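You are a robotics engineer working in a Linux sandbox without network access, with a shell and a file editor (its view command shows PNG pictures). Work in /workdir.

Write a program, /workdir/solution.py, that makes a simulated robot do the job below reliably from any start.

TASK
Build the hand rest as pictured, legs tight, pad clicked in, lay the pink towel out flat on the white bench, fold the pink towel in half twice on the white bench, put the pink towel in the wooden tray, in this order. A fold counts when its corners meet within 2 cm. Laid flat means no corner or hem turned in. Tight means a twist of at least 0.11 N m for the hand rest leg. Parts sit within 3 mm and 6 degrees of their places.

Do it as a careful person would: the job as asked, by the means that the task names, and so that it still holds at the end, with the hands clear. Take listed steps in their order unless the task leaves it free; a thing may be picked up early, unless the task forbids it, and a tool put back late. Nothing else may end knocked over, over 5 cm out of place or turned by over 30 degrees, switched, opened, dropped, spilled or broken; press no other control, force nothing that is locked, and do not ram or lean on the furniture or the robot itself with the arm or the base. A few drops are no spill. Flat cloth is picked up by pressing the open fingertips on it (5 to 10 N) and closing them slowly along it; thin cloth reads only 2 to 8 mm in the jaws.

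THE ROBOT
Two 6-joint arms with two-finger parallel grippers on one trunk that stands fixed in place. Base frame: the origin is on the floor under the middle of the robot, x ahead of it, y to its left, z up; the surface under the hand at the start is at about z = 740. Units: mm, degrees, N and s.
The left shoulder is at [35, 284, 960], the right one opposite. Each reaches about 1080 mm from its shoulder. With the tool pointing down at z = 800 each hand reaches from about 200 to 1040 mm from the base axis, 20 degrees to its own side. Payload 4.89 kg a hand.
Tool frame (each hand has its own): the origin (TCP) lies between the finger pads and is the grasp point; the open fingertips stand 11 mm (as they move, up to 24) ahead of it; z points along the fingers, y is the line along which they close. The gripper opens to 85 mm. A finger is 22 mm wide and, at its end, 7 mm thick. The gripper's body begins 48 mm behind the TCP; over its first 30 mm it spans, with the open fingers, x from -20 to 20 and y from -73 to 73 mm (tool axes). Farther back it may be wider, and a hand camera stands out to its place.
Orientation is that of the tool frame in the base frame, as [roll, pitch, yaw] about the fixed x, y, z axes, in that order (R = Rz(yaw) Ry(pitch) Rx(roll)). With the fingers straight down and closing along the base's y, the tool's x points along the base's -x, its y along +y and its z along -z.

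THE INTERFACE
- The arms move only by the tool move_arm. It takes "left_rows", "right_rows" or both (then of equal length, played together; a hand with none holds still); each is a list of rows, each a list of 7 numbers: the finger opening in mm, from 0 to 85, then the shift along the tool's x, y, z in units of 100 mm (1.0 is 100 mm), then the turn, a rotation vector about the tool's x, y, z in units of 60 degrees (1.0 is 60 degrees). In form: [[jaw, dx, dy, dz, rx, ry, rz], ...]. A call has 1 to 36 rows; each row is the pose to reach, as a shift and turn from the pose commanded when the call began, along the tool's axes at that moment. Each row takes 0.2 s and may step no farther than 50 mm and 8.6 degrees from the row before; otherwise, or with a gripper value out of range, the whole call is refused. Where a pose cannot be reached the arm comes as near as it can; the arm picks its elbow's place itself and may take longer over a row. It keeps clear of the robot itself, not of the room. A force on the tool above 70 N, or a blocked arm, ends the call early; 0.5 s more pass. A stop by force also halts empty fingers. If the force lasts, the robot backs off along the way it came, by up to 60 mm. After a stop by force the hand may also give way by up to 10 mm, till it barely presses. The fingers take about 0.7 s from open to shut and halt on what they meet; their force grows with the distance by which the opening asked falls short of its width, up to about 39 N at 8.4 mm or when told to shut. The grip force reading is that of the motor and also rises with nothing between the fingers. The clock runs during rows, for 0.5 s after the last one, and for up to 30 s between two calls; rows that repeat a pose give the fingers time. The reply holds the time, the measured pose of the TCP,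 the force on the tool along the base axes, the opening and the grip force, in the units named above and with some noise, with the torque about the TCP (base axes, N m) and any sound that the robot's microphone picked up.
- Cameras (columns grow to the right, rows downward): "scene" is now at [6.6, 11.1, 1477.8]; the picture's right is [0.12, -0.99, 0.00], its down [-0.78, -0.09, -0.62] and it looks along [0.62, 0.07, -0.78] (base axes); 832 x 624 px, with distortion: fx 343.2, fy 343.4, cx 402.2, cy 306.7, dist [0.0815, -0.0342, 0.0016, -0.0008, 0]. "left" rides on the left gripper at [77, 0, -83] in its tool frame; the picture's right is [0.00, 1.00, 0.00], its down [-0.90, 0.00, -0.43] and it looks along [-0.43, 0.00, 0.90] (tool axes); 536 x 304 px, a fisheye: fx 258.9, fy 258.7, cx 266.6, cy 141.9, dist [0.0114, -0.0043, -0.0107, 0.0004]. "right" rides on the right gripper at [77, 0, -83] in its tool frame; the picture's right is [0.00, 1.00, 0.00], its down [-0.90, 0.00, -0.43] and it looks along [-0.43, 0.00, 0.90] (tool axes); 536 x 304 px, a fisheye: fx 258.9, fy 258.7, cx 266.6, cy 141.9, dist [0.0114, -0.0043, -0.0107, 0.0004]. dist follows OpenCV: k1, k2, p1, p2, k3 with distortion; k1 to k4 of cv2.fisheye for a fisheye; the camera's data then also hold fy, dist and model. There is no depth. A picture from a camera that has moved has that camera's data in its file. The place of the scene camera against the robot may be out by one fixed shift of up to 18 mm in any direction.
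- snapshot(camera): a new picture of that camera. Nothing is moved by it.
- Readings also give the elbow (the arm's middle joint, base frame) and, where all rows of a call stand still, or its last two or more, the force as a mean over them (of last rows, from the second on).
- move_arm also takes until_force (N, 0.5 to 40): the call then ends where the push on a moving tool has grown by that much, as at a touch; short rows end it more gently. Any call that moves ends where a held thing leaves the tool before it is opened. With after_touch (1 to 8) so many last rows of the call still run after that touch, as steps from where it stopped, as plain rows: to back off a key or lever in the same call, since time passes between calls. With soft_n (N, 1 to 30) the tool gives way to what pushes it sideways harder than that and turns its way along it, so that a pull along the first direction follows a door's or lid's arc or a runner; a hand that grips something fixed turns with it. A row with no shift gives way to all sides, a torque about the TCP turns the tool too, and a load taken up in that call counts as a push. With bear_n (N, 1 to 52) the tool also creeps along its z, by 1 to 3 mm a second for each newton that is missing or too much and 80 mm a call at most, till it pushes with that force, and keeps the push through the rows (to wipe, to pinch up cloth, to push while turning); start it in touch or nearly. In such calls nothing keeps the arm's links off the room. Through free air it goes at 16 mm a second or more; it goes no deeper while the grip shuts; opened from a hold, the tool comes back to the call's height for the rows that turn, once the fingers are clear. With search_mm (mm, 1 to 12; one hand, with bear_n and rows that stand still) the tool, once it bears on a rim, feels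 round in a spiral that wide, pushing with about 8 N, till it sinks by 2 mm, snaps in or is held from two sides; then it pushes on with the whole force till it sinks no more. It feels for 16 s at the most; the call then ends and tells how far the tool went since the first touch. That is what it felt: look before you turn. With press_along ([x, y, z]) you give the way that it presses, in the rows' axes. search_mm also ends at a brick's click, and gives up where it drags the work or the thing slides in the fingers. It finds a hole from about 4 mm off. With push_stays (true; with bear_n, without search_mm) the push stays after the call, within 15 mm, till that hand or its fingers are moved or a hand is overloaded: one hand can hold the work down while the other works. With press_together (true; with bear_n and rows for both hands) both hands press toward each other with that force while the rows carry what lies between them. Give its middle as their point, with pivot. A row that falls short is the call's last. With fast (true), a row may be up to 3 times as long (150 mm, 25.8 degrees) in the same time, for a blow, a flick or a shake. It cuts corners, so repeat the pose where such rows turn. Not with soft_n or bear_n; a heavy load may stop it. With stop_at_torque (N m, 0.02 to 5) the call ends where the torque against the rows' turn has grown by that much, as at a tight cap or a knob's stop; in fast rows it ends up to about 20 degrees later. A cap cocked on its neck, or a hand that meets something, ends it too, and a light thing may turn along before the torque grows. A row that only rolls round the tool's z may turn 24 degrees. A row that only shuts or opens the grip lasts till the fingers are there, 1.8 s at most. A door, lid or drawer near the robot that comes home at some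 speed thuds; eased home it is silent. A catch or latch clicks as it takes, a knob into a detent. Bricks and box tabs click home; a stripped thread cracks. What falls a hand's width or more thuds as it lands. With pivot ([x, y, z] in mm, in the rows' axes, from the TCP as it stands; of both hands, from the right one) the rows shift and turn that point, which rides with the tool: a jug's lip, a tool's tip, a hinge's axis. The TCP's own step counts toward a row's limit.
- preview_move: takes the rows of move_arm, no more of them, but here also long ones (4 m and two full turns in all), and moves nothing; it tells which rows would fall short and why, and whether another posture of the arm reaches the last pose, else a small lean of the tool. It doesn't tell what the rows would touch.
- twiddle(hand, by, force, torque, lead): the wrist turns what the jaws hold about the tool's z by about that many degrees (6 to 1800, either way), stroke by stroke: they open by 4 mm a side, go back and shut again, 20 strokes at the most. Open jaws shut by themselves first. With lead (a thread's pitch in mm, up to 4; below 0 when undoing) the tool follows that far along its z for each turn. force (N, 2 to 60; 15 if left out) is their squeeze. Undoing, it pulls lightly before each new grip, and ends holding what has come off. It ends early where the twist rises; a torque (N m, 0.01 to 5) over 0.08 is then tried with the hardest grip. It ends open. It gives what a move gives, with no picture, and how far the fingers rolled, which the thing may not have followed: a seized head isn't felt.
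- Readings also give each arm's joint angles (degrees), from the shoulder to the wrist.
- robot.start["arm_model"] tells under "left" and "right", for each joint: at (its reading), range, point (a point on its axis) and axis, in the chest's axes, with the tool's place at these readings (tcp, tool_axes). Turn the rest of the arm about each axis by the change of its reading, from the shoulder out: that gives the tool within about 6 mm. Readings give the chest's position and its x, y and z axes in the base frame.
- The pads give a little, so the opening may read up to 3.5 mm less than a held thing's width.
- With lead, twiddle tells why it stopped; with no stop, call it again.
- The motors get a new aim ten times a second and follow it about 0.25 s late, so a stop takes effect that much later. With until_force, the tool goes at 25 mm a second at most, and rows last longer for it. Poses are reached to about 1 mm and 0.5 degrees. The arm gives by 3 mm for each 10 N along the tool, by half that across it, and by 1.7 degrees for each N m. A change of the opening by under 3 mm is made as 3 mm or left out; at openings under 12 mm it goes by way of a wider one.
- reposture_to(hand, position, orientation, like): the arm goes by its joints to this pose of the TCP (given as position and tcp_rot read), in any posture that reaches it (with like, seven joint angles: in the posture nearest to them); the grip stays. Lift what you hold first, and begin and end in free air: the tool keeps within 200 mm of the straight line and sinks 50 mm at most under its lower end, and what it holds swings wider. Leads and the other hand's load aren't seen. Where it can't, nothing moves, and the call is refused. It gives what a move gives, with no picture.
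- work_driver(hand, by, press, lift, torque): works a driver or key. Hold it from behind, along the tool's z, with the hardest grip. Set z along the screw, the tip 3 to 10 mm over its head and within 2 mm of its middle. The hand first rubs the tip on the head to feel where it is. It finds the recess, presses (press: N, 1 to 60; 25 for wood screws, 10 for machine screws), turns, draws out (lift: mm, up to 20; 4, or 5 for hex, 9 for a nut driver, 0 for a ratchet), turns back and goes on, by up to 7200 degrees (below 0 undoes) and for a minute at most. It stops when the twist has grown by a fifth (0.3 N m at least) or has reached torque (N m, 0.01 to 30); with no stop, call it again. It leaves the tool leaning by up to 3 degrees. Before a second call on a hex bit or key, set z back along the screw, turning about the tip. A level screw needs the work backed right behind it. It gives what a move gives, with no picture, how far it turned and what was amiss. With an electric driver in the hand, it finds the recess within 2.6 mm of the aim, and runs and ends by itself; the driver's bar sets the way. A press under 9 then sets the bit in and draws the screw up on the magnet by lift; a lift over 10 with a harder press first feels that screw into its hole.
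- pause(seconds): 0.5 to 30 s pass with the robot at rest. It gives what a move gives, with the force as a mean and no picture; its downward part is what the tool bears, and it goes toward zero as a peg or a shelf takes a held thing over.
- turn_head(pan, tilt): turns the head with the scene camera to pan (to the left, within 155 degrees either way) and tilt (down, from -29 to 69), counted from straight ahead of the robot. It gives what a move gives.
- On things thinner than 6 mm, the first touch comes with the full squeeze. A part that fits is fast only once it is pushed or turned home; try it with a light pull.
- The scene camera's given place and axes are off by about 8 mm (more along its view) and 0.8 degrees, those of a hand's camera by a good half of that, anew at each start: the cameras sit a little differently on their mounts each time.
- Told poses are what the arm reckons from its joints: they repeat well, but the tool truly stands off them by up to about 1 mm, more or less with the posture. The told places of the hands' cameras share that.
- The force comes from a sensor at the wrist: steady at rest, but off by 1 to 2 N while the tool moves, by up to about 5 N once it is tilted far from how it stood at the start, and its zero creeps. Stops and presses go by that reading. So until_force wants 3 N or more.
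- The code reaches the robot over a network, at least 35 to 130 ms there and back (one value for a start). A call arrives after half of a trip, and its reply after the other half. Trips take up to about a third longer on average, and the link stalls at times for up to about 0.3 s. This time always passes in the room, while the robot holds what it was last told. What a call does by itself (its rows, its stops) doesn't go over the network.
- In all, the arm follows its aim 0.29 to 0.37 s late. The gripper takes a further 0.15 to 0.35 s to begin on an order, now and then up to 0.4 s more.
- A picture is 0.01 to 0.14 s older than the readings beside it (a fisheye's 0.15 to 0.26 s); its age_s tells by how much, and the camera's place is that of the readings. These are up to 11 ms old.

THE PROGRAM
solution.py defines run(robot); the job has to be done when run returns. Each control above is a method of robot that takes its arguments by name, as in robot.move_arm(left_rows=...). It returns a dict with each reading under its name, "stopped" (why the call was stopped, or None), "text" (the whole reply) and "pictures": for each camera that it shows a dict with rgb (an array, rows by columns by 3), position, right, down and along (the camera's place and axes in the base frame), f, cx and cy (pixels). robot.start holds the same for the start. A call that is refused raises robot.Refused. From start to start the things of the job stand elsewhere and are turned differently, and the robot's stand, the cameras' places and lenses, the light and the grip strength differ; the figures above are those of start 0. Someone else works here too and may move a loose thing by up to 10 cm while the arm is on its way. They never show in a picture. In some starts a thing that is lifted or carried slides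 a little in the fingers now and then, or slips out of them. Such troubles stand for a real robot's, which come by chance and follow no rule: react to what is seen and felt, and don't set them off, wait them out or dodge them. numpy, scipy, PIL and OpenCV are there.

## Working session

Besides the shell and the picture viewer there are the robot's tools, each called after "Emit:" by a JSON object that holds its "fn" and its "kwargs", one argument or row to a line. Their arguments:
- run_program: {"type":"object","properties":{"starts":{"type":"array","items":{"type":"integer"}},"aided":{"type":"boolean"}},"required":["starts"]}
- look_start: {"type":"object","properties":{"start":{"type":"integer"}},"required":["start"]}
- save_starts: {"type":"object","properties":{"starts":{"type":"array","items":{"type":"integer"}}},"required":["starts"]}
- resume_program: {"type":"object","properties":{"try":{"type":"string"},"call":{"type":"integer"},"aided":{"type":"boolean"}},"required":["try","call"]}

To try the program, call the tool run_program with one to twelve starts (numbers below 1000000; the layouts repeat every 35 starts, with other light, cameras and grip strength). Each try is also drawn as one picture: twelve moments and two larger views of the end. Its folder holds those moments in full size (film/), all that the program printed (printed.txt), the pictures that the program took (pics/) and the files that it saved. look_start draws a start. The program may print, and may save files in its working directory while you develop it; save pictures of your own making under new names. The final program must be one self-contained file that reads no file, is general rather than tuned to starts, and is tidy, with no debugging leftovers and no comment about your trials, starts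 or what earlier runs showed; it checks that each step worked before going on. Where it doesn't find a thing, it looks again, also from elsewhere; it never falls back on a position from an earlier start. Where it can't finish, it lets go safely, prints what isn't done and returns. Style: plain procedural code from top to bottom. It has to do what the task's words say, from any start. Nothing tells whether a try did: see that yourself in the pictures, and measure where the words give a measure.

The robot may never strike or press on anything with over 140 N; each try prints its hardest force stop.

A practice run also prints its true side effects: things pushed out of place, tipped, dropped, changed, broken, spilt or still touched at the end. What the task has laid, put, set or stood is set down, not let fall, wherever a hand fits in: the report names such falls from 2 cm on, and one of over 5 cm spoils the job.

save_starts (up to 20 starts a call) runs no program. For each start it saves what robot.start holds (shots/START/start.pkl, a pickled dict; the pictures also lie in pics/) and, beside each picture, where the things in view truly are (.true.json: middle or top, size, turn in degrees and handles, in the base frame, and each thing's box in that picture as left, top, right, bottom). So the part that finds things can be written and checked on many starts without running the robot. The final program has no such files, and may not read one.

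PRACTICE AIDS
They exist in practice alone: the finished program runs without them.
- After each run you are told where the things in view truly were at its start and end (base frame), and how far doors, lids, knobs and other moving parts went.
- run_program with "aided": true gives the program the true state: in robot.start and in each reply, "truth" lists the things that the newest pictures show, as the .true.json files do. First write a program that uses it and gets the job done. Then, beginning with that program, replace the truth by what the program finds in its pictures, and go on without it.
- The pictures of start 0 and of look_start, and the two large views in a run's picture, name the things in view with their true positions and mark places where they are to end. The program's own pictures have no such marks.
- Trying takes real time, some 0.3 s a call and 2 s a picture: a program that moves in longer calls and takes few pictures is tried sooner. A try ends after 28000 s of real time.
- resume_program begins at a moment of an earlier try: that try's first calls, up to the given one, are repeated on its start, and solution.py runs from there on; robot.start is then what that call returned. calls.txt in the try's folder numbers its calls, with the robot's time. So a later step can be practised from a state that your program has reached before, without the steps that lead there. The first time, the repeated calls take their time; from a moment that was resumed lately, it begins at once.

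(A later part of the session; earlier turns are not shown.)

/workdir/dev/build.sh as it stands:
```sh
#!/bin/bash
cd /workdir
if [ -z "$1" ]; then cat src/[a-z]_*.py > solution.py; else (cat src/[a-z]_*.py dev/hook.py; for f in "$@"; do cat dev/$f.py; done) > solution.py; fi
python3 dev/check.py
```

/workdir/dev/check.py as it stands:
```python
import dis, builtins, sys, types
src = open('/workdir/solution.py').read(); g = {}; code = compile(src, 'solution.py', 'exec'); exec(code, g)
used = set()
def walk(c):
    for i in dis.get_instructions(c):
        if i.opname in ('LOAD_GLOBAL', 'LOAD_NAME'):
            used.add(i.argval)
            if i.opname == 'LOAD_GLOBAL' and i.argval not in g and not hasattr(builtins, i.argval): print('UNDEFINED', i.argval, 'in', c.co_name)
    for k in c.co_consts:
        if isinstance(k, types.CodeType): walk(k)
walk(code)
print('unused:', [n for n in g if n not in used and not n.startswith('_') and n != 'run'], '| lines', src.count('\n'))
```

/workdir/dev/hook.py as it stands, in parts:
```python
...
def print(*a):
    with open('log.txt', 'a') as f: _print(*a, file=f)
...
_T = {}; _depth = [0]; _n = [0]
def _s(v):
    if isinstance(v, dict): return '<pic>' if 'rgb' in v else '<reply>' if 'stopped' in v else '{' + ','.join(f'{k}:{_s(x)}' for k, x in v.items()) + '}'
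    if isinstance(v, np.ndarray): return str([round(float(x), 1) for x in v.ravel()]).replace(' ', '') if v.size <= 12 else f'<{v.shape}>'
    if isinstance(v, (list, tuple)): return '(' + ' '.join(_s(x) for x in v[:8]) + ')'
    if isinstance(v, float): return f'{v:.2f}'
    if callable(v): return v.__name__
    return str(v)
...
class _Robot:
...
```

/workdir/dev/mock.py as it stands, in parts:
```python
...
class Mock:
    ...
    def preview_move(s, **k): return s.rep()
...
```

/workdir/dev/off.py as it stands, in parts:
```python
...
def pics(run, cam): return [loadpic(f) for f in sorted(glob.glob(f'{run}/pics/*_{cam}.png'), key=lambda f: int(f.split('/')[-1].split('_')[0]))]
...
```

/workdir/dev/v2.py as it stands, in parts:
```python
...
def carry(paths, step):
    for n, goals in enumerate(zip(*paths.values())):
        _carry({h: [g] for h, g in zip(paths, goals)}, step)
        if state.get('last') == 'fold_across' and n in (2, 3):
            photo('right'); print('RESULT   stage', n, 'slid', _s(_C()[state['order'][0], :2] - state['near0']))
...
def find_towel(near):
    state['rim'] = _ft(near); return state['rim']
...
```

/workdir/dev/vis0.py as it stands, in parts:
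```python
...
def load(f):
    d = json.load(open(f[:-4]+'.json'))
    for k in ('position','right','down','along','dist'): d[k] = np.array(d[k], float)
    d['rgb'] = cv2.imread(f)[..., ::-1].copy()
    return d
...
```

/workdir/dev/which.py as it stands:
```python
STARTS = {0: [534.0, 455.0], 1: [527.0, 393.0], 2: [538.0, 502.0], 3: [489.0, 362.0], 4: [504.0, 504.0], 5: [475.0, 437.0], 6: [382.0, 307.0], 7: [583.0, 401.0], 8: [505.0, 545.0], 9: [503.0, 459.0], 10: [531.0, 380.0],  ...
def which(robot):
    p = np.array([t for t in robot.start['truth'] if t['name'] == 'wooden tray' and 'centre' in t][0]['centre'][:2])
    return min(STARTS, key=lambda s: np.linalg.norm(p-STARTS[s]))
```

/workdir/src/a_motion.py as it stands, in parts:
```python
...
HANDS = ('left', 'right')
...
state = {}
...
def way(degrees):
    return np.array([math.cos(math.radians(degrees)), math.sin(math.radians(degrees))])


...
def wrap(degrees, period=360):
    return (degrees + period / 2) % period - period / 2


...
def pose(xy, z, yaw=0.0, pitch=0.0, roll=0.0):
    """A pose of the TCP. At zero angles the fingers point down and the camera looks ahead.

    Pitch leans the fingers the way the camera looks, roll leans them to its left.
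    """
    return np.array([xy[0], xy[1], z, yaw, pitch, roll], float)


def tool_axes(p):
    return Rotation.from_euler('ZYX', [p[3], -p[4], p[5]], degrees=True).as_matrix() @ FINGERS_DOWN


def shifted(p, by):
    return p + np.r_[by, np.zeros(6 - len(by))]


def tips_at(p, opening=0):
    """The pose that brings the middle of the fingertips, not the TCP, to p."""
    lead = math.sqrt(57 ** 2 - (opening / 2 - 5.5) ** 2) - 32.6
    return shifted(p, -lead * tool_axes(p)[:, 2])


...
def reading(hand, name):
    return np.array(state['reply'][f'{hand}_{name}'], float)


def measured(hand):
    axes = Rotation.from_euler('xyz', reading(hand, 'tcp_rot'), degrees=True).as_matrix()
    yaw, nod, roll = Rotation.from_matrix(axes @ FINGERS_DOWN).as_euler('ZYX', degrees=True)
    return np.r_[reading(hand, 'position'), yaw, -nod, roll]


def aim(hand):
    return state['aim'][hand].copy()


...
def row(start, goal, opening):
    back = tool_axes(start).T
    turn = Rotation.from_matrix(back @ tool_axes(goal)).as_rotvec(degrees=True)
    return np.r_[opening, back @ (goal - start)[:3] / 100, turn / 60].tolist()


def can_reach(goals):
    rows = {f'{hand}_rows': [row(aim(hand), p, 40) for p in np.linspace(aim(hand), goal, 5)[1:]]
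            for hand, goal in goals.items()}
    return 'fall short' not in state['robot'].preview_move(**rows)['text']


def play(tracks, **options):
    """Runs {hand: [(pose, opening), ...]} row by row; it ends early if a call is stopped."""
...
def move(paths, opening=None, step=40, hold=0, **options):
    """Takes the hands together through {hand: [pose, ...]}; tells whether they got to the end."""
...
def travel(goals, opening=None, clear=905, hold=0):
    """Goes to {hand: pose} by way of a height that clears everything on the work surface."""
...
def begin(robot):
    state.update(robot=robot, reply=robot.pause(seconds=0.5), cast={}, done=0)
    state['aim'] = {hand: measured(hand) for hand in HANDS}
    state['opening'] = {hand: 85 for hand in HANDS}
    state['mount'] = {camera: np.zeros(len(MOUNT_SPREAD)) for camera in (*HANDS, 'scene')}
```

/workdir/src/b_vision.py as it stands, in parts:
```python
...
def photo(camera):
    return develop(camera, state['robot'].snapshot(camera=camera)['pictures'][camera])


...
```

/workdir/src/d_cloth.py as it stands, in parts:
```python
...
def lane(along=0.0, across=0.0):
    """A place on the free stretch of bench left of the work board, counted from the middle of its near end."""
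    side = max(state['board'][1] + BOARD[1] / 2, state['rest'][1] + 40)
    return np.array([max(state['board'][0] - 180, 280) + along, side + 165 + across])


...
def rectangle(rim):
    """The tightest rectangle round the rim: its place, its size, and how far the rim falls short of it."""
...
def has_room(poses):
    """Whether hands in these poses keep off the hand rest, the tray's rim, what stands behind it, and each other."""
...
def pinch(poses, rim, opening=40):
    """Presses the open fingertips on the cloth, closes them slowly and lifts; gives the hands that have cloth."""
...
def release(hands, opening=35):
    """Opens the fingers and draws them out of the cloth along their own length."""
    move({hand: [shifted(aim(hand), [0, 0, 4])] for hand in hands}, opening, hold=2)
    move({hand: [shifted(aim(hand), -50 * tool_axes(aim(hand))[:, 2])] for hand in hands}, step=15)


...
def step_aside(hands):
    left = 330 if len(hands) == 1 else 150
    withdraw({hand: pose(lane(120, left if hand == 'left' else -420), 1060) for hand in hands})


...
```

```bash
cd /workdir && for r in runs/01[89]_* runs/02[0-57]_*; do echo "# $r"; grep -h "RESULT" $r/log.txt | cut -c8-110; done
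```

```text
# runs/018_start5
fold1 [-1.0,8.0,5.0] [-2.0,4.0,11.0]
fold2 spread 64 [[-14,-4,0],[-15,4,5],[-18,2,19],[46,-2,32]] at [346.8,155.0] diag 143 0.26 782.0
carry spread 111 [[50,-19,0],[50,-12,4],[-56,13,4],[-44,17,7]] at [413.5,161.8] diag 132 0.33 769.0
# runs/019_start5
fold1 [-1.0,8.0,5.0] [-2.0,4.0,11.0]
across 14 14 36 width 6.9 [-0.4,13.7,27.1] [3.6,17.7,-4.9]
  after [709.0,165.0,758.0] [709.0,166.0,743.0]
across 9 14 36 width 2.8 [0.2,10.9,23.2] [35.2,14.9,-64.8]
  after [728.0,167.0,757.0] [726.0,166.0,743.0]
across 4 14 36 width 2.8 [0.3,14.6,16.3] [28.3,16.6,-65.7]
  after [746.0,169.0,757.0] [741.0,169.0,743.0]
side 8 16 40 width 7.1 [15.0,2.7,7.3] [9.0,3.7,-4.7]
  after [750.0,189.0,752.0] [741.0,193.0,743.0]
diag 14 14 36 width 3.7 [17.7,16.8,4.1] [25.7,24.8,-64.9]
  after [750.0,195.0,755.0] [746.0,198.0,743.0]
side 8 10 36 width 6.0 [7.9,1.4,8.1] [2.9,3.4,-4.9]
  after [751.0,222.0,762.0] [744.0,224.0,756.0]
# runs/020_start5
fold1 [-1.0,8.0,5.0] [-2.0,4.0,11.0]
fold2 spread 46 [[19,4,8],[17,11,13],[-24,-10,0],[-11,-5,15]] at [292.2,127.5] diag 158 0.28 770.0
tray spread 58 [[26,-7,0],[15,6,2],[-31,-4,3],[-10,5,12]] at [444.0,529.0] diag 121 0.28 776.0
# runs/021_start5
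fold1 [-1.0,8.0,5.0] [-2.0,4.0,11.0]
fold2 spread 18 [[-5,-4,0],[-6,4,6],[-1,0,17],[12,0,23]] at [329.0,141.0] diag 151 0.27 776.0
side 14 28 70 width 13.6 [-14.4,-1.5,2.3] [-15.4,1.5,5.3] [-13.4,4.5,12.3] [-1.4,5.5,30.3]
side spread 19 [[-3,4,0],[-6,5,5],[0,-3,12],[10,-5,18]] at [320.2,160.2] diag 146 0.25 776.0
across 28 16 70 width 15.2 [-0.5,20.2,-4.5] [-3.5,21.2,-4.5] [-5.5,11.2,26.5] [0.5,10.2,45.5]
across spread 28 [[-4,5,0],[-12,2,3],[0,-5,15],[16,-1,23]] at [286.5,162.2] diag 149 0.27 770.0
# runs/022_start5
reach (400.0, -295.0) [[1, 0], [1, 0], [1, 1], [1, 0]]
reach (400.0, -245.0) [[1, 0], [1, 0], [1, 1], [1, 1]]
reach (450.0, -245.0) [[1, 0], [1, 0], [1, 1], [1, 1]]
reach (450.0, -195.0) [[1, 0], [1, 0], [0, 0], [1, 0]]
reach (450.0, -145.0) [[1, 0], [1, 0], [0, 0], [0, 0]]
reach (500.0, -295.0) [[1, 0], [1, 0], [1, 1], [1, 1]]
reach (500.0, -245.0) [[1, 0], [1, 0], [1, 1], [1, 1]]
reach (500.0, -195.0) [[1, 0], [1, 0], [0, 1], [1, 0]]
reach (500.0, -145.0) [[1, 0], [1, 0], [0, 0], [1, 0]]
reach (550.0, -345.0) [[1, 0], [1, 0], [1, 1], [1, 0]]
reach (550.0, -295.0) [[1, 0], [1, 0], [1, 1], [1, 1]]
reach (550.0, -245.0) [[1, 0], [1, 0], [1, 1], [1, 1]]
reach (550.0, -195.0) [[1, 0], [1, 0], [1, 1], [1, 1]]
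reach (550.0, -145.0) [[1, 0], [1, 0], [0, 1], [1, 0]]
reach (600.0, -345.0) [[1, 0], [1, 0], [1, 1], [1, 1]]
reach (600.0, -295.0) [[1, 0], [1, 0], [1, 1], [1, 1]]
reach (600.0, -195.0) [[0, 0], [1, 0], [1, 1], [1, 1]]
fold1 [2.0,-5.0,6.0] [2.0,-7.0,7.0]
fold2 spread 379 [[-190,2,0],[-188,-3,6],[190,-3,7],[188,4,0]] at [503.5,-9.0] diag -89 0.51 768.0
tray spread 379 [[-184,-44,0],[-181,-48,6],[185,43,7],[181,49,0]] at [503.5,-9.0] diag -89 0.51 768.0
# runs/023_start5
fold1 [-1.0,8.0,5.0] [-2.0,4.0,11.0]
reach (400.0, -295.0) 11 11 11 11
reach (400.0, -245.0) 11 11 11 11
reach (450.0, -245.0) 11 11 11 11
reach (450.0, -195.0) 11 11 11 01
reach (450.0, -145.0) 11 11 11 01
reach (500.0, -295.0) 11 11 11 11
reach (500.0, -245.0) 11 11 11 11
reach (500.0, -195.0) 11 11 11 11
reach (500.0, -145.0) 11 11 11 01
reach (550.0, -345.0) 11 11 11 11
reach (550.0, -295.0) 11 11 11 11
reach (550.0, -245.0) 11 11 11 11
reach (550.0, -195.0) 11 11 11 11
reach (550.0, -145.0) 11 11 11 11
reach (600.0, -345.0) 11 11 11 11
reach (600.0, -295.0) 11 11 11 11
reach (600.0, -195.0) 11 11 11 11
fold2 spread 14 [[-1,-1,0],[-2,6,6],[-4,-3,19],[8,-3,24]] at [333.2,138.5] diag 150 0.26 773.0
tray spread 12 [[2,0,0],[2,5,3],[-6,-3,23],[3,-3,33]] at [369.0,521.2] diag 152 0.2 802.0
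# runs/024_start5
before spread 14 [[-1,-1,0],[-2,6,6],[-4,-3,19],[8,-3,24]] at [333.2,138.5] diag 150 0.26 773.0
tray spread 23 [[9,-4,0],[5,1,0],[-12,5,22],[-3,-1,27]] at [415.0,544.5] diag 125 0.21 796.0
# runs/025_start5
before spread 14 [[-1,-1,0],[-2,6,6],[-4,-3,19],[8,-3,24]] at [333.2,138.5] diag 150 0.26 773.0
tray spread 15 [[1,-5,0],[-2,4,2],[-7,-2,26],[8,3,38]] at [368.0,523.0] diag 135 0.25 795.0
# runs/027_start146
0 800 [(-100, 0), (-60, 0), (0, 0), (60, 0), (90, 0), (130, 0), (170, 0)]
0 855 [(-100, 0), (-60, 0), (0, 0), (60, 0), (90, 0), (130, 0), (170, 0)]
0 905 [(-100, 0), (-60, 1), (0, 1), (60, 0), (90, 1), (130, 1), (170, 1)]
20 800 [(-100, 0), (-60, 0), (0, 0), (60, 0), (90, 0), (130, 0), (170, 0)]
20 855 [(-100, 0), (-60, 0), (0, 0), (60, 0), (90, 0), (130, 0), (170, 1)]
20 905 [(-100, 1), (-60, 0), (0, 0), (60, 0), (90, 0), (130, 1), (170, 1)]
45 800 [(-100, 0), (-60, 0), (0, 0), (60, 0), (90, 0), (130, 0), (170, 1)]
45 855 [(-100, 1), (-60, 0), (0, 0), (60, 0), (90, 0), (130, 1), (170, 1)]
45 905 [(-100, 1), (-60, 0), (0, 0), (60, 0), (90, 0), (130, 1), (170, 1)]
right hand would fall short: row 1, 2, 3, 4 (row 1: the arm would meet the robot's body; short by 47.0 
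right hand would fall short: row 1, 2, 3, 4 (row 1: the arm would meet the robot's body; short by 43.0 
right hand would fall short: row 1, 2, 3, 4 (row 1: the arm would meet the robot's body; short by 51.0 
```

```bash
cd /workdir && cat > dev/ylib.py <<'E'
def towel_unmoved(*a): return True
_t0 = _time.time()
def tc():
    t = _json.loads(open('towel.jsonl').readlines()[-1])[1]; return np.array(t['own_corners']), t
def setup(robot):
    begin(_Robot(robot))
    for c in (*HANDS, 'scene'): state['cast'][c] = np.ones(3)
    T = state['robot'].snapshot(camera='scene')['truth']
    state['board'] = np.r_[[t for t in T if t['name'] == 'purple work board'][0]['centre'][:2], 0]
    state['rest'] = np.r_[state['board'][:2] + [45, 92], 0]
    state['tray'] = np.r_[lane(180, 400), 0]
    state['rim'] = find_towel(lane(120, 40))
    k = _T['wooden tray'][-1]; state['tray'] = np.r_[k[:2], wrap(k[4] + 90, 180)]
    state['layout'] = min(STARTS, key=lambda s: np.linalg.norm(k[:2] - STARTS[s]))
    state['order'] = ORDER.get(state['layout'])
    print('RESULT layout', state['layout'], _time.strftime('%H:%M:%S'))
def rep(tag, a=None):
    C, t = tc(); K = C[state['order']]; a = state['a'] if a is None else a; R = np.array([[*way(a), 0], [*way(a+90), 0], [0, 0, 1]])
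    return 'RESULT %-14s spread %.0f ' % (tag, np.linalg.norm(K[:, None, :2] - K[:, :2], axis=2).max()) + _json.dumps(((K - K[0]) @ R.T)[1:].round().astype(int).tolist()).replace(' ', '')
def survey_towel(tag, near=None):
    if near is not None: state['rim'] = find_towel(near)
    place, size, short = rectangle.__wrapped__(state['rim']); state['a'] = place[2]
    print(rep(tag), f'{size[0]:.0f}x{size[1]:.0f} s{short:.0f} top{tc()[1]["top_z"]:.0f} at', _s(np.round(place - (0 if near is None else np.r_[near[:2], 0]))).replace('.0', ''), _time.strftime('%H:%M'))
    return state['rim']
def peek(tag, hand='left'):
    photo(hand); C, t = tc(); a = state['a']; R = np.array([[*way(a), 0], [*way(a+90), 0], [0, 0, 1]]); p = measured(hand); tip = p[:3] + 24 * tool_axes(p)[:, 2]
    print('RESULT    %-10s w%.1f from tip' % (tag, reading(hand, 'width')), _json.dumps(((C[state['order']] - tip) @ R.T).round().astype(int).tolist()).replace(' ', ''))
E
python3 - <<'E'
import json,glob,re,numpy as np
O={}
for r in glob.glob('/workdir/runs/029_start*'):
    L=open(r+'/log.txt').read().split('\n'); n=None; a=None
    for l in L:
        m=re.match(r'\s*#(\d+) snap left',l)
        if m: n=int(m[1])
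        if 'FOLD1' in l: a=n
    if a is None: continue
    t=[json.loads(l) for l in open(r+'/towel.jsonl')]; C=np.array([x for k,x in t if k<=a][-1]['own_corners'])
    o=np.lexsort((C[:,2],C[:,0]>C[:,0].mean())); O[int(r.split('start')[1])%35]=o[[0,1,3,2]].tolist()
open('/workdir/dev/ylib.py','a').write(f'ORDER = {O}\n'); print(O)
E
cat > dev/Y <<'E'
#!/bin/bash
cd /workdir; (cat dev/which.py dev/ylib.py; cat) > dev/$1.py; bash dev/build.sh $1
E
cat > dev/carries.py <<'E'
def frame(rim):
    place, size, _ = rectangle.__wrapped__(rim); a = place[2]
    return lambda x, y, z, yaw=0, pitch=0, roll=0, w=0, at=place: tips_at(pose(at[:2] + x * way(at[2]) + y * way(at[2] + 90), z, at[2] + yaw, pitch, roll), w), size / 2
def by_hem(rim, aside=42, inset=34, w=70, lift=True):
    P, (L, W) = frame(rim); x, y = inset - L, W - aside; to = np.r_[lane(120, 40), 0]
    pinch({'left': P(x, y, 750, -90, -12, 8, w)}, rim, w); peek('pinched')
    if lift:
        carry({'left': [P(x + 40, y, 850, -90, -12, 8), P(x + 110, y, 975, -90, -12, 8), P(94, y, 960, -90, -12, at=to)]}, 18); peek('hanging')
        carry({'left': [P(xx, y, z - 6, -90, -12, r, at=to) for xx, z, r in ((94, 891, 0), (35, 861, 0), (-12, 811, 15), (-38, 770, 15))]}, 18); peek('laid')
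    else: carry({'left': [P(x, y, 764, -90, -12, 15)]}, 18)
    release(['left'], w)
def by_crease(rim, y=15, inset=14, w=44, roll=-15, lean=-30):
    P, (L, W) = frame(rim); x = L - inset; to = np.r_[lane(120, 40), 0]
    pinch({'left': P(x, y, 750, -90, -12, roll, w)}, rim, w); peek('pinched')
    carry({'left': [P(x - 40, y, 850, -90, -12, roll), P(x - 130, y, 975, -90, -12, roll), P(-115, y, 960, -90, -12, lean, at=to)]}, 18); peek('hanging')
    carry({'left': [P(xx, y, z, -90, -12, lean, at=to) for xx, z in ((-115, 925), (-30, 885), (40, 830), (90, 760))]}, 18); peek('laid')
    release(['left'], 44)
def by_side(rim, x=-10, inset=34, w=70, up=65):
    P, (L, W) = frame(rim); y = W - inset
    pinch({'left': P(x, y, 750, 0, 0, -8, w)}, rim, w); peek('pinched')
    carry({'left': [P(x, y + 10, 740 + up, 0, 0, -8), P(x, y + 50, 740 + up, 0, 0, -15), P(x, y + 85, 764, 0, 0, -15)]}, 18); peek('laid')
    release(['left'], w)
E
(cat dev/carries.py; cat <<'E'
def run(robot):
    setup(robot); rim = survey_towel('before')
    todo = {34: [('hem in place', lambda r: by_hem(r, lift=False)), ('hem', by_hem)], 2: [('crease', by_crease)] * 2, 11: [('side', by_side), ('crease', by_crease)]}[state['layout']]
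    for name, f in todo:
        f(rim); rim = survey_towel(name, lane(120, 40 + 60 * (name == 'side')))
E
) | bash dev/Y y1
```

```text
{18: [2, 1, 0, 3], 11: [2, 1, 0, 3], 0: [1, 2, 3, 0], 3: [1, 2, 3, 0], 2: [3, 0, 1, 2], 34: [1, 2, 3, 0], 8: [3, 0, 1, 2], 6: [0, 3, 2, 1], 4: [0, 3, 2, 1], 26: [2, 1, 0, 3], 1: [0, 3, 2, 1]}
unused: ['which'] | lines 1151
```

Emit:
{"fn": "resume_program", "kwargs": {
  "try": "029_start177",
  "call": 244,
  "aided": true
}}

```text
start 177: the program ran to its end; ended at 751 s after 52 calls; force stops 0; side effects: none; picture: runs/030_start177/film.png
truly, at the start (base frame, mm): hand rest deck middle [595.0, -147.0, 754.0], turned 0.0 degrees; hand rest leg middle [399.0, -132.0, 780.0], turned 21.0 degrees; hand rest leg middle [460.0, -68.0, 780.0], turned 46.0 degrees; wrist pad middle [571.0, -247.0, 762.0], turned 2.0 degrees; pink towel middle [596.0, 203.0, 766.0], its own corners [[525.0, 305.0, 743.0], [652.0, 218.0, 743.0], [514.0, 98.0, 743.0], [648.0, 308.0, 744.0]], 23% lying open; white bench top [745.0, 190.0, 740.0], turned 90.0 degrees; wooden tray top [538.0, 502.0, 746.0], turned -119.0 degrees; hand rest base middle [595.0, -53.0, 756.0], turned 0.0 degrees; purple work board middle [550.0, -145.0, 747.0], turned -90.0 degrees; wooden tray middle [538.0, 502.0, 754.0], turned -119.0 degrees
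truly, at the end (base frame, mm): hand rest deck middle [594.0, -52.0, 825.0], turned 0.0 degrees; hand rest leg middle [529.0, -52.0, 792.0], turned 26.0 degrees; hand rest leg middle [659.0, -52.0, 792.0], turned 47.0 degrees; wrist pad middle [594.0, -52.0, 843.0], turned 0.0 degrees; pink towel middle [505.0, 204.0, 752.0], its own corners [[403.0, 279.0, 743.0], [410.0, 262.0, 761.0], [439.0, 276.0, 767.0], [414.0, 261.0, 743.0]], 27% lying open; white bench top [745.0, 190.0, 740.0], turned 90.0 degrees; wooden tray top [538.0, 502.0, 746.0], turned -119.0 degrees; purple work board middle [550.0, -145.0, 747.0], turned -90.0 degrees; hand rest base middle [594.0, -52.0, 756.0], turned 0.0 degrees
```

Emit:
{"fn": "resume_program", "kwargs": {
  "try": "029_start174",
  "call": 282,
  "aided": true
}}

```text
start 174: the program ran to its end; ended at 821 s after 44 calls; force stops 0; side effects: none; picture: runs/031_start174/film.png
truly, at the start (base frame, mm): hand rest deck middle [545.0, -247.0, 754.0], turned 0.0 degrees; hand rest leg middle [354.0, -295.0, 780.0], turned -7.0 degrees; hand rest leg middle [374.0, -138.0, 780.0], turned -148.0 degrees; wrist pad middle [594.0, -387.0, 761.0], turned -8.0 degrees; pink towel middle [519.0, 76.0, 768.0], its own corners [[433.0, 141.0, 743.0], [558.0, 82.0, 742.0], [485.0, -42.0, 743.0], [520.0, 197.0, 743.0]], 20% lying open; white bench top [695.0, 90.0, 740.0], turned 90.0 degrees; wooden tray top [484.0, 389.0, 746.0], turned -82.0 degrees; purple work board middle [500.0, -245.0, 747.0], turned -90.0 degrees; leaflet middle [814.0, 441.0, 873.0], turned -97.0 degrees; hand rest base middle [545.0, -153.0, 756.0], turned 0.0 degrees; wooden tray middle [484.0, 389.0, 754.0], turned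 -82.0 degrees
truly, at the end (base frame, mm): hand rest deck middle [544.0, -153.0, 825.0], turned 0.0 degrees; hand rest leg middle [609.0, -153.0, 792.0], turned -4.0 degrees; hand rest leg middle [479.0, -153.0, 792.0], turned -145.0 degrees; wrist pad middle [544.0, -153.0, 843.0], turned 0.0 degrees; pink towel middle [424.0, 96.0, 752.0], its own corners [[341.0, 154.0, 762.0], [321.0, 142.0, 745.0], [320.0, 147.0, 751.0], [328.0, 153.0, 756.0]], 26% lying open; white bench top [695.0, 90.0, 740.0], turned 90.0 degrees; wooden tray top [484.0, 389.0, 746.0], turned -82.0 degrees; purple work board middle [500.0, -245.0, 747.0], turned -90.0 degrees; hand rest base middle [544.0, -153.0, 756.0], turned 0.0 degrees
```

```bash
cd /workdir; for r in runs/03[0-9]_*; do echo "# $r"; grep -h "RESULT\|Error" $r/log.txt | cut -c8-130; done
```

```text
# runs/030_start177
layout 2 19:09:11
before         spread 17 [[-2,9,5],[1,4,19],[13,0,25]] 194x142 s8 top777 at [471,181,7] 19:09
   pinched    w9.0 from tip [[-160,49,-44],[-162,58,-39],[-158,55,-24],[-142,53,-18]]
   hanging    w8.6 from tip [[1,60,-188],[-3,76,-178],[-25,69,-156],[-28,76,-125]]
   laid       w8.6 from tip [[-161,71,-17],[-167,86,-16],[-158,78,3],[-134,82,8]]
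crease         spread 33 [[-8,14,1],[2,7,19],[25,14,25]] 204x141 s11 top771 at [18,3,0] 19:12
   pinched    w7.4 from tip [[-162,46,-43],[-169,61,-42],[-159,54,-24],[-134,61,-18]]
   hanging    w7.4 from tip [[0,55,-190],[7,74,-182],[-20,60,-164],[-23,73,-128]]
   laid       w7.4 from tip [[-166,51,-17],[-177,69,-17],[-170,52,2],[-141,66,7]]
crease         spread 36 [[-12,17,0],[-4,1,18],[24,16,24]] 206x142 s15 top776 at [17,5,-3] 19:15
# runs/031_start174
layout 34 19:46:07
before         spread 16 [[2,6,7],[-8,2,14],[8,1,19]] 196x142 s8 top771 at [425,94,9] 19:46
   pinched    w17.6 from tip [[-9,27,-15],[-17,32,-9],[-23,27,-8],[-19,28,22]]
hem in place   spread 14 [[0,13,7],[-8,12,14],[4,8,31]] 192x142 s16 top783 at [-44,-2,13] 19:47
   pinched    w16.4 from tip [[-7,23,-4],[-16,35,5],[-21,31,7],[-12,33,44]]
   hanging    w16.4 from tip [[-3,24,-3],[-9,36,7],[-14,32,10],[0,32,49]]
   laid       w16.4 from tip [[-2,22,-4],[-8,37,2],[-13,34,4],[-9,35,45]]
hem            spread 23 [[0,5,6],[8,10,11],[22,9,17]] 192x147 s8 top771 at [-5,6,8] 19:51
```

```bash
cd /workdir; grep -h "PAT\|STROKE\|touch " runs/029_*/log.txt | grep RESULT | sed 's/RESULT *//' | paste - - - | cut -c1-170; ls runs/031_start174/pics/*left.png | tr '\n' ' '
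```

```text
PAT spread 22 [[1,21,6],[-6,20,9],[8,20,32]] top 783.0	touch 759.8	STROKE spread 43 [[-4,4,2],[-9,2,1],[-43,-5,23]] top 799.0
PAT spread 24 [[-4,19,0],[-7,23,5],[9,17,26]] top 784.0	touch 759.6	STROKE spread 30 [[-16,12,0],[-24,11,1],[-28,-9,14]] top 782.0
PAT spread 17 [[-11,10,3],[-13,12,9],[1,15,33]] top 783.0	touch 759.3	STROKE spread 18 [[-6,-1,1],[-11,-2,0],[-18,-2,7]] top 791.0
PAT spread 23 [[-12,-1,4],[-8,-9,11],[8,-13,25]] top 777.0	touch 759.3	STROKE spread 50 [[-23,-5,0],[-33,-19,0],[-37,-33,11]] top 786.0
PAT spread 17 [[-15,0,0],[-17,3,8],[-3,3,18]] top 782.0	touch 758.8	STROKE spread 43 [[-30,-6,0],[-35,-9,0],[-41,-14,0]] top 798.0
PAT spread 14 [[-9,1,5],[-11,-1,10],[3,-3,19]] top 783.0	touch 759.2	STROKE spread 37 [[-13,0,1],[-23,-6,2],[-31,-20,-1]] top 794.0
PAT spread 16 [[-6,7,5],[-11,7,10],[4,1,28]] top 779.0	touch 759.3	STROKE spread 48 [[-21,1,1],[-35,-3,0],[-46,-14,8]] top 784.0
PAT spread 17 [[-8,14,0],[-11,9,36],[6,6,42]] top 791.0	touch 758.7	STROKE spread 34 [[-7,9,0],[-29,0,14],[-32,-11,10]] top 785.0
PAT spread 36 [[-2,15,3],[13,19,25],[30,19,27]] top 789.0	touch 759.2	STROKE spread 24 [[-10,19,-2],[0,24,24],[7,22,30]] top 789.0
PAT spread 25 [[-6,17,0],[-4,25,13],[6,19,22]] top 778.0	touch 758.9	STROKE spread 25 [[-5,7,0],[-23,8,2],[-25,-1,6]] top 783.0
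PAT spread 21 [[-14,12,0],[-13,17,9],[0,16,30]] top 785.0	touch 759.3	STROKE spread 37 [[-16,3,0],[-35,3,5],[-37,3,29]] top 783.0
runs/031_start174/pics/318_left.png runs/031_start174/pics/322_left.png runs/031_start174/pics/324_left.png runs/031_start174/pics/326_left.png runs/031_start174/pics/331_left.png runs/031_start174/pics/336_left.png runs/031_start174/pics/338_left.png runs/031_start174/pics/341_left.png runs/031_start174/pics/346_left.png runs/031_start174/pics/350_left.png runs/031_start174/pics/355_left.png runs/031_start174/pics/359_left.png runs/031_start174/pics/361_left.png runs/031_start174/pics/364_left.png 
```

```bash
cd /workdir; P=runs/031_start174/pics; python3 - <<'E'
import cv2,numpy as np
P='runs/031_start174/pics/'
ims=[cv2.resize(cv2.imread(P+f'{n}_left.png')[24:304,110:430],None,fx=1.25,fy=1.25,interpolation=cv2.INTER_CUBIC) for n in (331,346,350,355)]
cv2.imwrite('w/m.png',np.vstack([np.hstack(ims[:2]),np.hstack(ims[2:])]))
E
```

```text
(no output)
```

View /workdir/w/m.png

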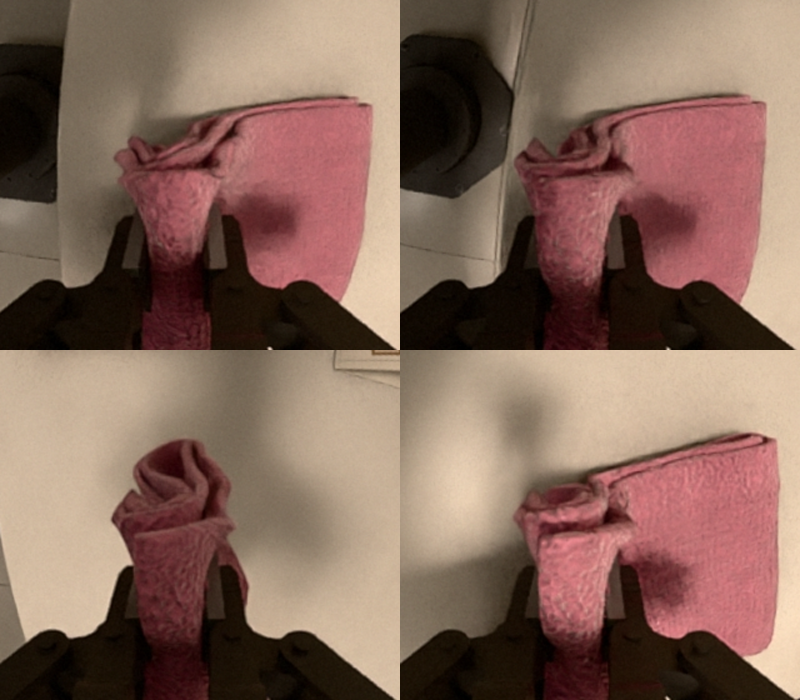

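```bash
cd /workdir; ls runs | tail -3; grep -n "TRIM" src/*.py | cut -c1-170
```

```text
029_start195
030_start177
031_start174
src/e_fold.py:5:TRIM = {'lean1': 42, 'pick': 0, 'drop': 15, 'off': 80, 'dy': 3, 'z': 772, 'aside': 56, 'inset': 34, 'tl': 15}
src/e_fold.py:44:    carry({hand: [tips_at(pose(lane(along, across), z, 0, 0, TRIM['lean1'] * lean)) for across, z, lean in stages]
src/e_fold.py:61:    hands = pinch(hem_poses(far, yaw, -7, 752, TRIM['pick'], 13, 40), rim)
src/e_fold.py:65:    near = near + TRIM['dy'] * way(yaw - 90)
src/e_fold.py:66:    drop = TRIM['drop']
src/e_fold.py:68:              hem_poses(near, yaw, TRIM['off'] + 25, TRIM['z'] + 30, drop), hem_poses(near, yaw, TRIM['off'], TRIM['z'], drop)]
src/e_fold.py:82:    grip = tips_at(pose(left + TRIM['aside'] * way(yaw) + TRIM['inset'] * way(yaw + 90), 750, yaw, -12, 8), 70)
src/e_fold.py:90:    carry({'left': [over_tray(94, 966), over_tray(94, 891), over_tray(35, 861), over_tray(-12, 811, TRIM['tl']),
src/e_fold.py:91:                    over_tray(-38, 770, TRIM['tl'])]}, 18)
```

```bash
cd /workdir; cat >> dev/carries.py <<'E'
def gather(grip, w, toward, step=5):
    travel({'left': shifted(grip, [0, 0, 35])}, w, hold=2)
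    move({'left': [grip]}, step=5, until_force=5); p = aim('left')
    play({'left': [(shifted(p, (w - max(o, 14)) / 2 * toward), o) for o in [w] * 3 + list(range(w - step, 14, -step)) + [0]]}, bear_n=6)
    move({'left': [shifted(aim('left'), [0, 0, 30])]}, step=15)
def by_edge(rim, x=0, inset=17, w=60, roll=12, hang=False, lean=12):
    P, (L, W) = frame(rim); y = inset - W; a = rectangle.__wrapped__(rim)[0][2]
    gather(P(x, y, 748, 0, 0, roll, w), w, way(a + 90)); peek('pinched'); y += (w - 14) / 2
    if not hang:
        carry({'left': [P(x, y, 795, 0, 0, roll), P(x, y - 50, 795, 0, 0, roll), P(x, y - 75, 764, 0, 0, roll)]}, 18); peek('laid')
    else:
        to = state['tray']
        carry({'left': [P(x, y + 25, 830, 0, 0, roll), P(x, y + 80, 930, 0, 0, roll), P(x, 70, 930, 0, 0, lean, at=to)]}, 18); peek('hanging')
        carry({'left': [P(x, yy, z, 0, 0, lean, at=to) for yy, z in ((70, 858), (20, 825), (-15, 795), (-40, 770))]}, 18); peek('laid')
    release(['left'], w)
E
(cat dev/carries.py; cat <<'E'
def run(robot):
    setup(robot); rim = survey_towel('before')
    by_edge(rim); rim = survey_towel('edge drag', lane(110, -30))
    by_edge(rim, hang=True); rim = survey_towel('edge hang', state['tray'][:2])
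    step_aside(HANDS)
    for b in ((400,-295),(400,-245),(450,-145),(500,-145),(550,-145),(600,-195),(600,-345),(550,-345)):
        state['board'] = np.r_[b, 0]; state['rest'] = state['board'] + [45, 92, 0]; res = []
        for x, z, lean in ((381, 760, 0), (320, 850, 0), (80, 780, 15), (105, 830, 15)):
            P = {'right': tips_at(pose(lane(x, -40), z, 0, lean)), 'left': tips_at(pose(lane(x, 62), z, 90, -19, -lean))}
            res.append(''.join(str(int(can_reach.__wrapped__(q))) for q in ({'left': P['left']}, {'right': P['right']}, P)) + str(int(has_room(P))))
        print('RESULT reach', b, *res)
E
) | bash dev/Y y2
```

```text
unused: ['which', 'by_hem', 'by_crease', 'by_side'] | lines 1172
```

Emit:
{"fn": "resume_program", "kwargs": {
  "try": "029_start174",
  "call": 282,
  "aided": true
}}

```text
start 174: the program ran to its end; ended at 826 s after 144 calls; force stops 0; side effects: none; picture: runs/032_start174/film.png
truly, at the start (base frame, mm): hand rest deck middle [545.0, -247.0, 754.0], turned 0.0 degrees; hand rest leg middle [354.0, -295.0, 780.0], turned -7.0 degrees; hand rest leg middle [374.0, -138.0, 780.0], turned -148.0 degrees; wrist pad middle [594.0, -387.0, 761.0], turned -8.0 degrees; pink towel middle [519.0, 76.0, 768.0], its own corners [[433.0, 141.0, 743.0], [558.0, 82.0, 742.0], [485.0, -42.0, 743.0], [520.0, 197.0, 743.0]], 20% lying open; white bench top [695.0, 90.0, 740.0], turned 90.0 degrees; wooden tray top [484.0, 389.0, 746.0], turned -82.0 degrees; purple work board middle [500.0, -245.0, 747.0], turned -90.0 degrees; leaflet middle [814.0, 441.0, 873.0], turned -97.0 degrees; hand rest base middle [545.0, -153.0, 756.0], turned 0.0 degrees; wooden tray middle [484.0, 389.0, 754.0], turned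 -82.0 degrees
truly, at the end (base frame, mm): hand rest deck middle [545.0, -153.0, 825.0], turned 0.0 degrees; hand rest leg middle [609.0, -153.0, 792.0], turned -4.0 degrees; hand rest leg middle [479.0, -153.0, 792.0], turned -145.0 degrees; wrist pad middle [545.0, -153.0, 843.0], turned 1.0 degrees; pink towel middle [478.0, 380.0, 763.0], its own corners [[394.0, 439.0, 783.0], [396.0, 436.0, 754.0], [388.0, 442.0, 756.0], [380.0, 436.0, 766.0]], 23% lying open; white bench top [695.0, 90.0, 740.0], turned 90.0 degrees; wooden tray top [484.0, 389.0, 746.0], turned -82.0 degrees; purple work board middle [500.0, -245.0, 747.0], turned -90.0 degrees; wooden tray middle [484.0, 389.0, 754.0], turned -82.0 degrees; hand rest base middle [544.0, -153.0, 756.0], turned 0.0 degrees
```

```bash
cd /workdir; cat > dev/N <<'E'
#!/bin/bash
cd /workdir; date; r=runs/$(ls runs | tail -1); echo "# $r"; grep -h "RESULT\|Error" $r/log.txt | cut -c8-140; ls $r/pics/*left.png | sed 's/.*pics.//; s/_left.png//' | tr '\n' ' '
E
bash dev/N
```

```text
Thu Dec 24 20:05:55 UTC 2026
# runs/032_start174
layout 34 19:59:49
before         spread 16 [[2,6,7],[-8,2,14],[8,1,19]] 195x142 s8 top771 at [424,93,9] 19:59
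   pinched    w11.5 from tip [[-101,79,-32],[-99,84,-25],[-108,81,-18],[-92,79,-13]]
   laid       w11.5 from tip [[-102,85,-19],[-101,91,-12],[-109,86,-5],[-92,86,0]]
edge drag      spread 16 [[1,5,7],[-7,1,14],[9,0,19]] 196x142 s12 top771 at [9,-9,11] 20:01
   pinched    w11.5 from tip [[-103,84,-32],[-102,89,-25],[-110,85,-19],[-93,86,-13]]
   hanging    w11.5 from tip [[-71,-2,-123],[-71,4,-119],[-86,8,-109],[-79,24,-95]]
   laid       w11.2 from tip [[-75,104,-15],[-81,109,-12],[-91,104,-1],[-76,103,15]]
edge hang      spread 16 [[-7,7,2],[-16,1,12],[-2,3,29]] 178x131 s17 top788 at [-18,-18,5] 20:04
reach (400, -295) 1110 1110 1110 1110
reach (400, -245) 1110 1110 1110 1110
reach (450, -145) 1110 1110 0100 1110
reach (500, -145) 1110 1110 1110 1110
reach (550, -145) 1110 1110 1110 1010
reach (600, -195) 1110 1110 1110 1110
reach (600, -345) 1110 1110 1110 1110
reach (550, -345) 1110 1110 1110 1110
319 323 325 327 332 336 340 342 344 350 354 359 363 365 367 
```

```bash
cd /workdir; cat >> dev/carries.py <<'E'
def by_long_hems(rim, x=-5, inset=18, w=60, roll=-12, z=812):
    P, (L, W) = frame(rim); y = W - inset; a = rectangle.__wrapped__(rim)[0][2]; to = state['tray']
    gather(P(x, y, 748, 0, 0, roll, w), w, way(a - 90)); peek('pinched'); y -= (w - 14) / 2
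    carry({'left': [P(x, y, z, 0, 0, roll), P(x, -105, z, 0, 0, roll, at=to)]}, 18); peek('at rim')
    carry({'left': [P(x, -20, z, 0, 0, roll, at=to)]}, 18); peek('over')
    carry({'left': [P(x, 10, 800, 0, 0, roll, at=to), P(x, 32, 770, 0, 0, roll, at=to)]}, 18); peek('laid')
    release(['left'], w)
E
(cat dev/carries.py; cat <<'E'
def run(robot):
    setup(robot); rim = survey_towel('before')
    by_long_hems(rim); rim = survey_towel('long hems', state['tray'][:2])
    step_aside(HANDS)
    for b in sorted({(400,-295),(400,-245),(450,-145),(450,-195),(450,-245),(500,-145),(500,-195),(550,-145),(600,-195),(600,-345)}):
        state['board'] = np.r_[b, 0]; state['rest'] = state['board'] + [45, 92, 0]; res = []
        for near in HANDS:
            for lean in (15, 30, 42):
                P = {h: tips_at(pose(lane(20 if h == near else 361, 75), 790, 0, 0, -lean)) for h in HANDS}
                res.append(''.join(str(int(can_reach.__wrapped__({h: P[h]}))) for h in HANDS))
        print('RESULT reach', b, *res)
E
) | bash dev/Y y3; python3 - <<'E'
import json,glob,numpy as np
for s in range(35):
    T=[]
    for f in glob.glob(f'shots/{s}/pics/*.true.json'): T+=json.load(open(f))['things']
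    g=lambda n:[t for t in T if t['name']==n and 'centre' in t]
    b=np.array(g('purple work board')[0]['centre'][:2]); lane=np.array([max(b[0]-180,280),b[1]+300])
    def box(t):
        a=np.radians(t['yaw']);u=np.array([np.cos(a),np.sin(a)]);v=np.array([-u[1],u[0]])
        return np.array([t['centre'][:2]+i*u*t['size'][0]/2+j*v*t['size'][1]/2 for i in(1,-1) for j in (-1,1)])-lane
    t=g('wooden tray')[0]; l=g('leaflet')
    print(s,lane.astype(int).tolist(),'tray',(t['centre'][:2]-lane).astype(int).tolist(),int(t['yaw']+90),box(t)[:2].astype(int).tolist(),'leaf',box(l[0])[0].astype(int).tolist() if l else None)
E
```

```text
unused: ['which', 'by_hem', 'by_crease', 'by_side', 'by_edge'] | lines 1179
0 [370, 55] tray [164, 400] 17 [[64, 264], [322, 343]] leaf None
1 [370, 5] tray [157, 388] -20 [[-4, 340], [249, 247]] leaf None
2 [370, 155] tray [168, 347] -29 [[1, 324], [237, 194]] leaf None
3 [320, 55] tray [169, 307] -15 [[12, 245], [273, 175]] leaf [418, 175]
4 [320, 105] tray [184, 399] -18 [[24, 345], [281, 262]] leaf [450, 122]
5 [320, 55] tray [155, 382] -14 [[0, 317], [261, 252]] leaf [364, 176]
6 [280, 5] tray [102, 302] 11 [[-11, 178], [253, 229]] leaf [450, 139]
7 [420, 5] tray [163, 396] 7 [[41, 280], [309, 313]] leaf None
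8 [320, 155] tray [185, 390] -11 [[33, 317], [298, 266]] leaf [432, 197]
9 [370, 105] tray [133, 354] -3 [[-7, 261], [262, 247]] leaf [438, 160]
10 [370, 55] tray [161, 325] 24 [[78, 178], [325, 288]] leaf [484, 115]
11 [420, 105] tray [190, 377] 5 [[64, 265], [333, 289]] leaf None
12 [370, 55] tray [191, 405] -16 [[33, 346], [293, 271]] leaf [425, 192]
13 [320, 155] tray [175, 412] 9 [[57, 292], [323, 334]] leaf [437, 179]
14 [370, 5] tray [199, 368] 18 [[101, 231], [358, 314]] leaf [422, 178]
15 [280, 55] tray [199, 287] -7 [[52, 204], [320, 171]] leaf [500, 162]
16 [320, 105] tray [195, 413] -15 [[38, 351], [299, 281]] leaf [506, 124]
17 [280, 155] tray [179, 375] -23 [[15, 335], [264, 230]] leaf [423, 174]
18 [370, -45] tray [148, 382] -7 [[1, 299], [269, 266]] leaf [352, 193]
19 [280, 55] tray [119, 331] 28 [[46, 179], [285, 306]] leaf [309, 184]
20 [420, -45] tray [206, 401] -13 [[51, 333], [315, 273]] leaf None
21 [280, 105] tray [155, 390] -10 [[4, 314], [270, 268]] leaf None
22 [320, 55] tray [217, 362] -2 [[78, 266], [348, 257]] leaf [430, 198]
23 [320, 155] tray [177, 326] 9 [[59, 206], [325, 248]] leaf [485, 68]
24 [370, 105] tray [138, 345] -6 [[-6, 259], [261, 231]] leaf [356, 179]
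25 [370, 155] tray [164, 391] 23 [[78, 246], [327, 351]] leaf [474, 184]
26 [280, 55] tray [140, 397] -4 [[-1, 306], [267, 287]] leaf [415, 184]
27 [320, 5] tray [216, 342] 5 [[90, 230], [359, 254]] leaf [427, 193]
28 [370, 105] tray [170, 403] 27 [[95, 252], [335, 375]] leaf [421, 177]
29 [370, 55] tray [181, 297] 2 [[49, 192], [319, 201]] leaf [384, 190]
30 [280, 55] tray [177, 396] 30 [[110, 241], [343, 376]] leaf [510, 120]
31 [320, 5] tray [216, 381] 6 [[92, 267], [360, 295]] leaf [444, 161]
32 [420, 5] tray [137, 317] 1 [[3, 214], [273, 219]] leaf None
33 [370, 5] tray [128, 404] 1 [[-5, 301], [264, 306]] leaf [380, 192]
34 [320, 55] tray [164, 334] 8 [[44, 216], [311, 253]] leaf [372, 189]
```

Emit:
{"fn": "resume_program", "kwargs": {
  "try": "029_start174",
  "call": 282,
  "aided": true
}}

```text
start 174: the program ran to its end; ended at 795 s after 150 calls; force stops 0; side effects: none; picture: runs/033_start174/film.png
truly, at the start (base frame, mm): hand rest deck middle [545.0, -247.0, 754.0], turned 0.0 degrees; hand rest leg middle [354.0, -295.0, 780.0], turned -7.0 degrees; hand rest leg middle [374.0, -138.0, 780.0], turned -148.0 degrees; wrist pad middle [594.0, -387.0, 761.0], turned -8.0 degrees; pink towel middle [519.0, 76.0, 768.0], its own corners [[433.0, 141.0, 743.0], [558.0, 82.0, 742.0], [485.0, -42.0, 743.0], [520.0, 197.0, 743.0]], 20% lying open; white bench top [695.0, 90.0, 740.0], turned 90.0 degrees; wooden tray top [484.0, 389.0, 746.0], turned -82.0 degrees; purple work board middle [500.0, -245.0, 747.0], turned -90.0 degrees; leaflet middle [814.0, 441.0, 873.0], turned -97.0 degrees; hand rest base middle [545.0, -153.0, 756.0], turned 0.0 degrees; wooden tray middle [484.0, 389.0, 754.0], turned -82.0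 degrees
truly, at the end (base frame, mm): hand rest deck middle [544.0, -153.0, 825.0], turned 0.0 degrees; hand rest leg middle [609.0, -153.0, 792.0], turned -4.0 degrees; hand rest leg middle [479.0, -153.0, 792.0], turned -145.0 degrees; wrist pad middle [544.0, -153.0, 843.0], turned 0.0 degrees; pink towel middle [475.0, 384.0, 760.0], its own corners [[388.0, 439.0, 774.0], [418.0, 406.0, 749.0], [400.0, 431.0, 749.0], [371.0, 433.0, 768.0]], 25% lying open; white bench top [695.0, 90.0, 740.0], turned 90.0 degrees; wooden tray top [484.0, 389.0, 746.0], turned -82.0 degrees; purple work board middle [500.0, -245.0, 747.0], turned -90.0 degrees; wooden tray middle [484.0, 389.0, 754.0], turned -82.0 degrees; hand rest base middle [544.0, -153.0, 756.0], turned 0.0 degrees
```

```bash
cd /workdir; bash dev/N
```

```text
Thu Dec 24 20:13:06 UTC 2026
# runs/033_start174
layout 34 20:08:39
before         spread 16 [[2,6,7],[-8,2,14],[8,1,19]] 195x142 s7 top771 at [425,94,9] 20:08
   pinched    w9.2 from tip [[-83,38,-20],[-83,42,-13],[-99,28,11],[-82,24,22]]
   at rim     w9.2 from tip [[-72,48,-30],[-67,52,-24],[-84,50,-6],[-78,28,20]]
   over       w9.2 from tip [[-59,46,-47],[-53,51,-37],[-69,54,-25],[-77,30,16]]
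   laid       w9.2 from tip [[-59,-3,-21],[-72,24,-21],[-97,30,4],[-79,25,22]]
long hems      spread 54 [[-12,28,0],[-40,36,19],[-22,39,25]] 178x136 s14 top783 at [-21,-12,12] 20:11
reach (400, -295) 11 11 11 11 11 10
reach (400, -245) 11 11 00 11 11 10
reach (450, -245) 11 11 00 11 11 10
reach (450, -195) 11 00 00 11 10 10
reach (450, -145) 10 00 00 10 10 10
reach (500, -195) 11 10 10 10 10 10
reach (500, -145) 10 10 10 10 10 10
reach (550, -145) 10 10 10 10 10 10
reach (600, -345) 11 10 10 10 10 10
reach (600, -195) 10 10 10 10 10 10
319 323 325 327 332 335 337 340 344 347 349 
```

```bash
cd /workdir; cat > dev/y4.py <<'E'
import re
def why(goals):
    rows = {f'{hand}_rows': [row(aim(hand), p, 20) for p in np.linspace(aim(hand), goal, 5)[1:]] for hand, goal in goals.items()}
    t = state['robot'].preview_move(**rows)['text']
    if 'fall short' not in t: return 'ok'
    return '+'.join(m[0][0] + m[1].replace(', ', '') + ':' + ('body' if 'body' in m[2] else 'arm' if 'other' in m[2] else m[2][:14].replace(' ', '_')) for m in re.findall(r'(\w+) hand would fall short: row ([\d, ]+) \(row \d: ([^;)]*)', t))
def run(robot):
    begin(_Robot(robot)); travel({'left': pose((450, 300), 1060), 'right': pose((450, -300), 1060)})
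    for b in sorted({(400,-295),(400,-245),(450,-145),(450,-195),(450,-245),(500,-145),(500,-195),(500,-245),(550,-145),(550,-245),(600,-195),(600,-345)}):
        state['board'] = np.r_[b, 0]; state['rest'] = state['board'] + [45, 92, 0]; res = []
        for near in HANDS:
            res.append('| near ' + near[0])
            for lean in (0, 15, 30):
                res.append(why({h: tips_at(pose(lane(20 if h == near else 361, 75), 790, 0, 0, -lean)) for h in HANDS}))
        res.append('| fold2')
        for x, z, lean in ((381, 760, 0), (320, 850, 0), (80, 772, 15), (105, 830, 15)):
            res.append(why({'right': tips_at(pose(lane(x, -45), z, 0, lean, 12)), 'left': tips_at(pose(lane(x, 57), z, -90, 7, lean))}))
        print('RESULT', b, *res)
E
bash dev/build.sh y4
```

```text
unused: [] | lines 1110
```

Emit:
{"fn": "run_program", "kwargs": {
  "starts": [0],
  "aided": true
}}

```text
start 0: the program ran to its end; ended at 17 s after 122 calls; force stops 0; side effects: none; picture: runs/034_start0/film.png
truly, at the start (base frame, mm): hand rest deck middle [595.0, -247.0, 754.0], turned 0.0 degrees; hand rest leg middle [406.0, -189.0, 780.0], turned 178.0 degrees; hand rest leg middle [413.0, -134.0, 780.0], turned 120.0 degrees; wrist pad middle [614.0, -386.0, 762.0], turned 30.0 degrees; pink towel middle [575.0, 72.0, 768.0], its own corners [[490.0, 154.0, 743.0], [628.0, 97.0, 743.0], [506.0, -35.0, 744.0], [587.0, 177.0, 743.0]], 20% lying open; white bench top [745.0, 90.0, 740.0], turned 90.0 degrees; wooden tray top [534.0, 455.0, 746.0], turned -73.0 degrees; hand rest base middle [595.0, -153.0, 756.0], turned 0.0 degrees; purple work board middle [550.0, -245.0, 747.0], turned -90.0 degrees; wooden tray middle [534.0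, 455.0, 754.0], turned -73.0 degrees
truly, at the end (base frame, mm): hand rest deck middle [595.0, -247.0, 754.0], turned 0.0 degrees; hand rest leg middle [406.0, -189.0, 780.0], turned 178.0 degrees; hand rest leg middle [413.0, -134.0, 780.0], turned 120.0 degrees; wrist pad middle [614.0, -386.0, 762.0], turned 30.0 degrees; pink towel middle [575.0, 72.0, 768.0], its own corners [[490.0, 154.0, 743.0], [628.0, 97.0, 743.0], [506.0, -35.0, 744.0], [587.0, 177.0, 743.0]], 20% lying open; white bench top [745.0, 90.0, 740.0], turned 90.0 degrees; wooden tray top [534.0, 455.0, 746.0], turned -73.0 degrees; purple work board middle [550.0, -245.0, 747.0], turned -90.0 degrees; wooden tray middle [534.0, 455.0, 754.0], turned -73.0 degrees; hand rest base middle [595.0, -153.0, 756.0], turned 0.0 degrees
```

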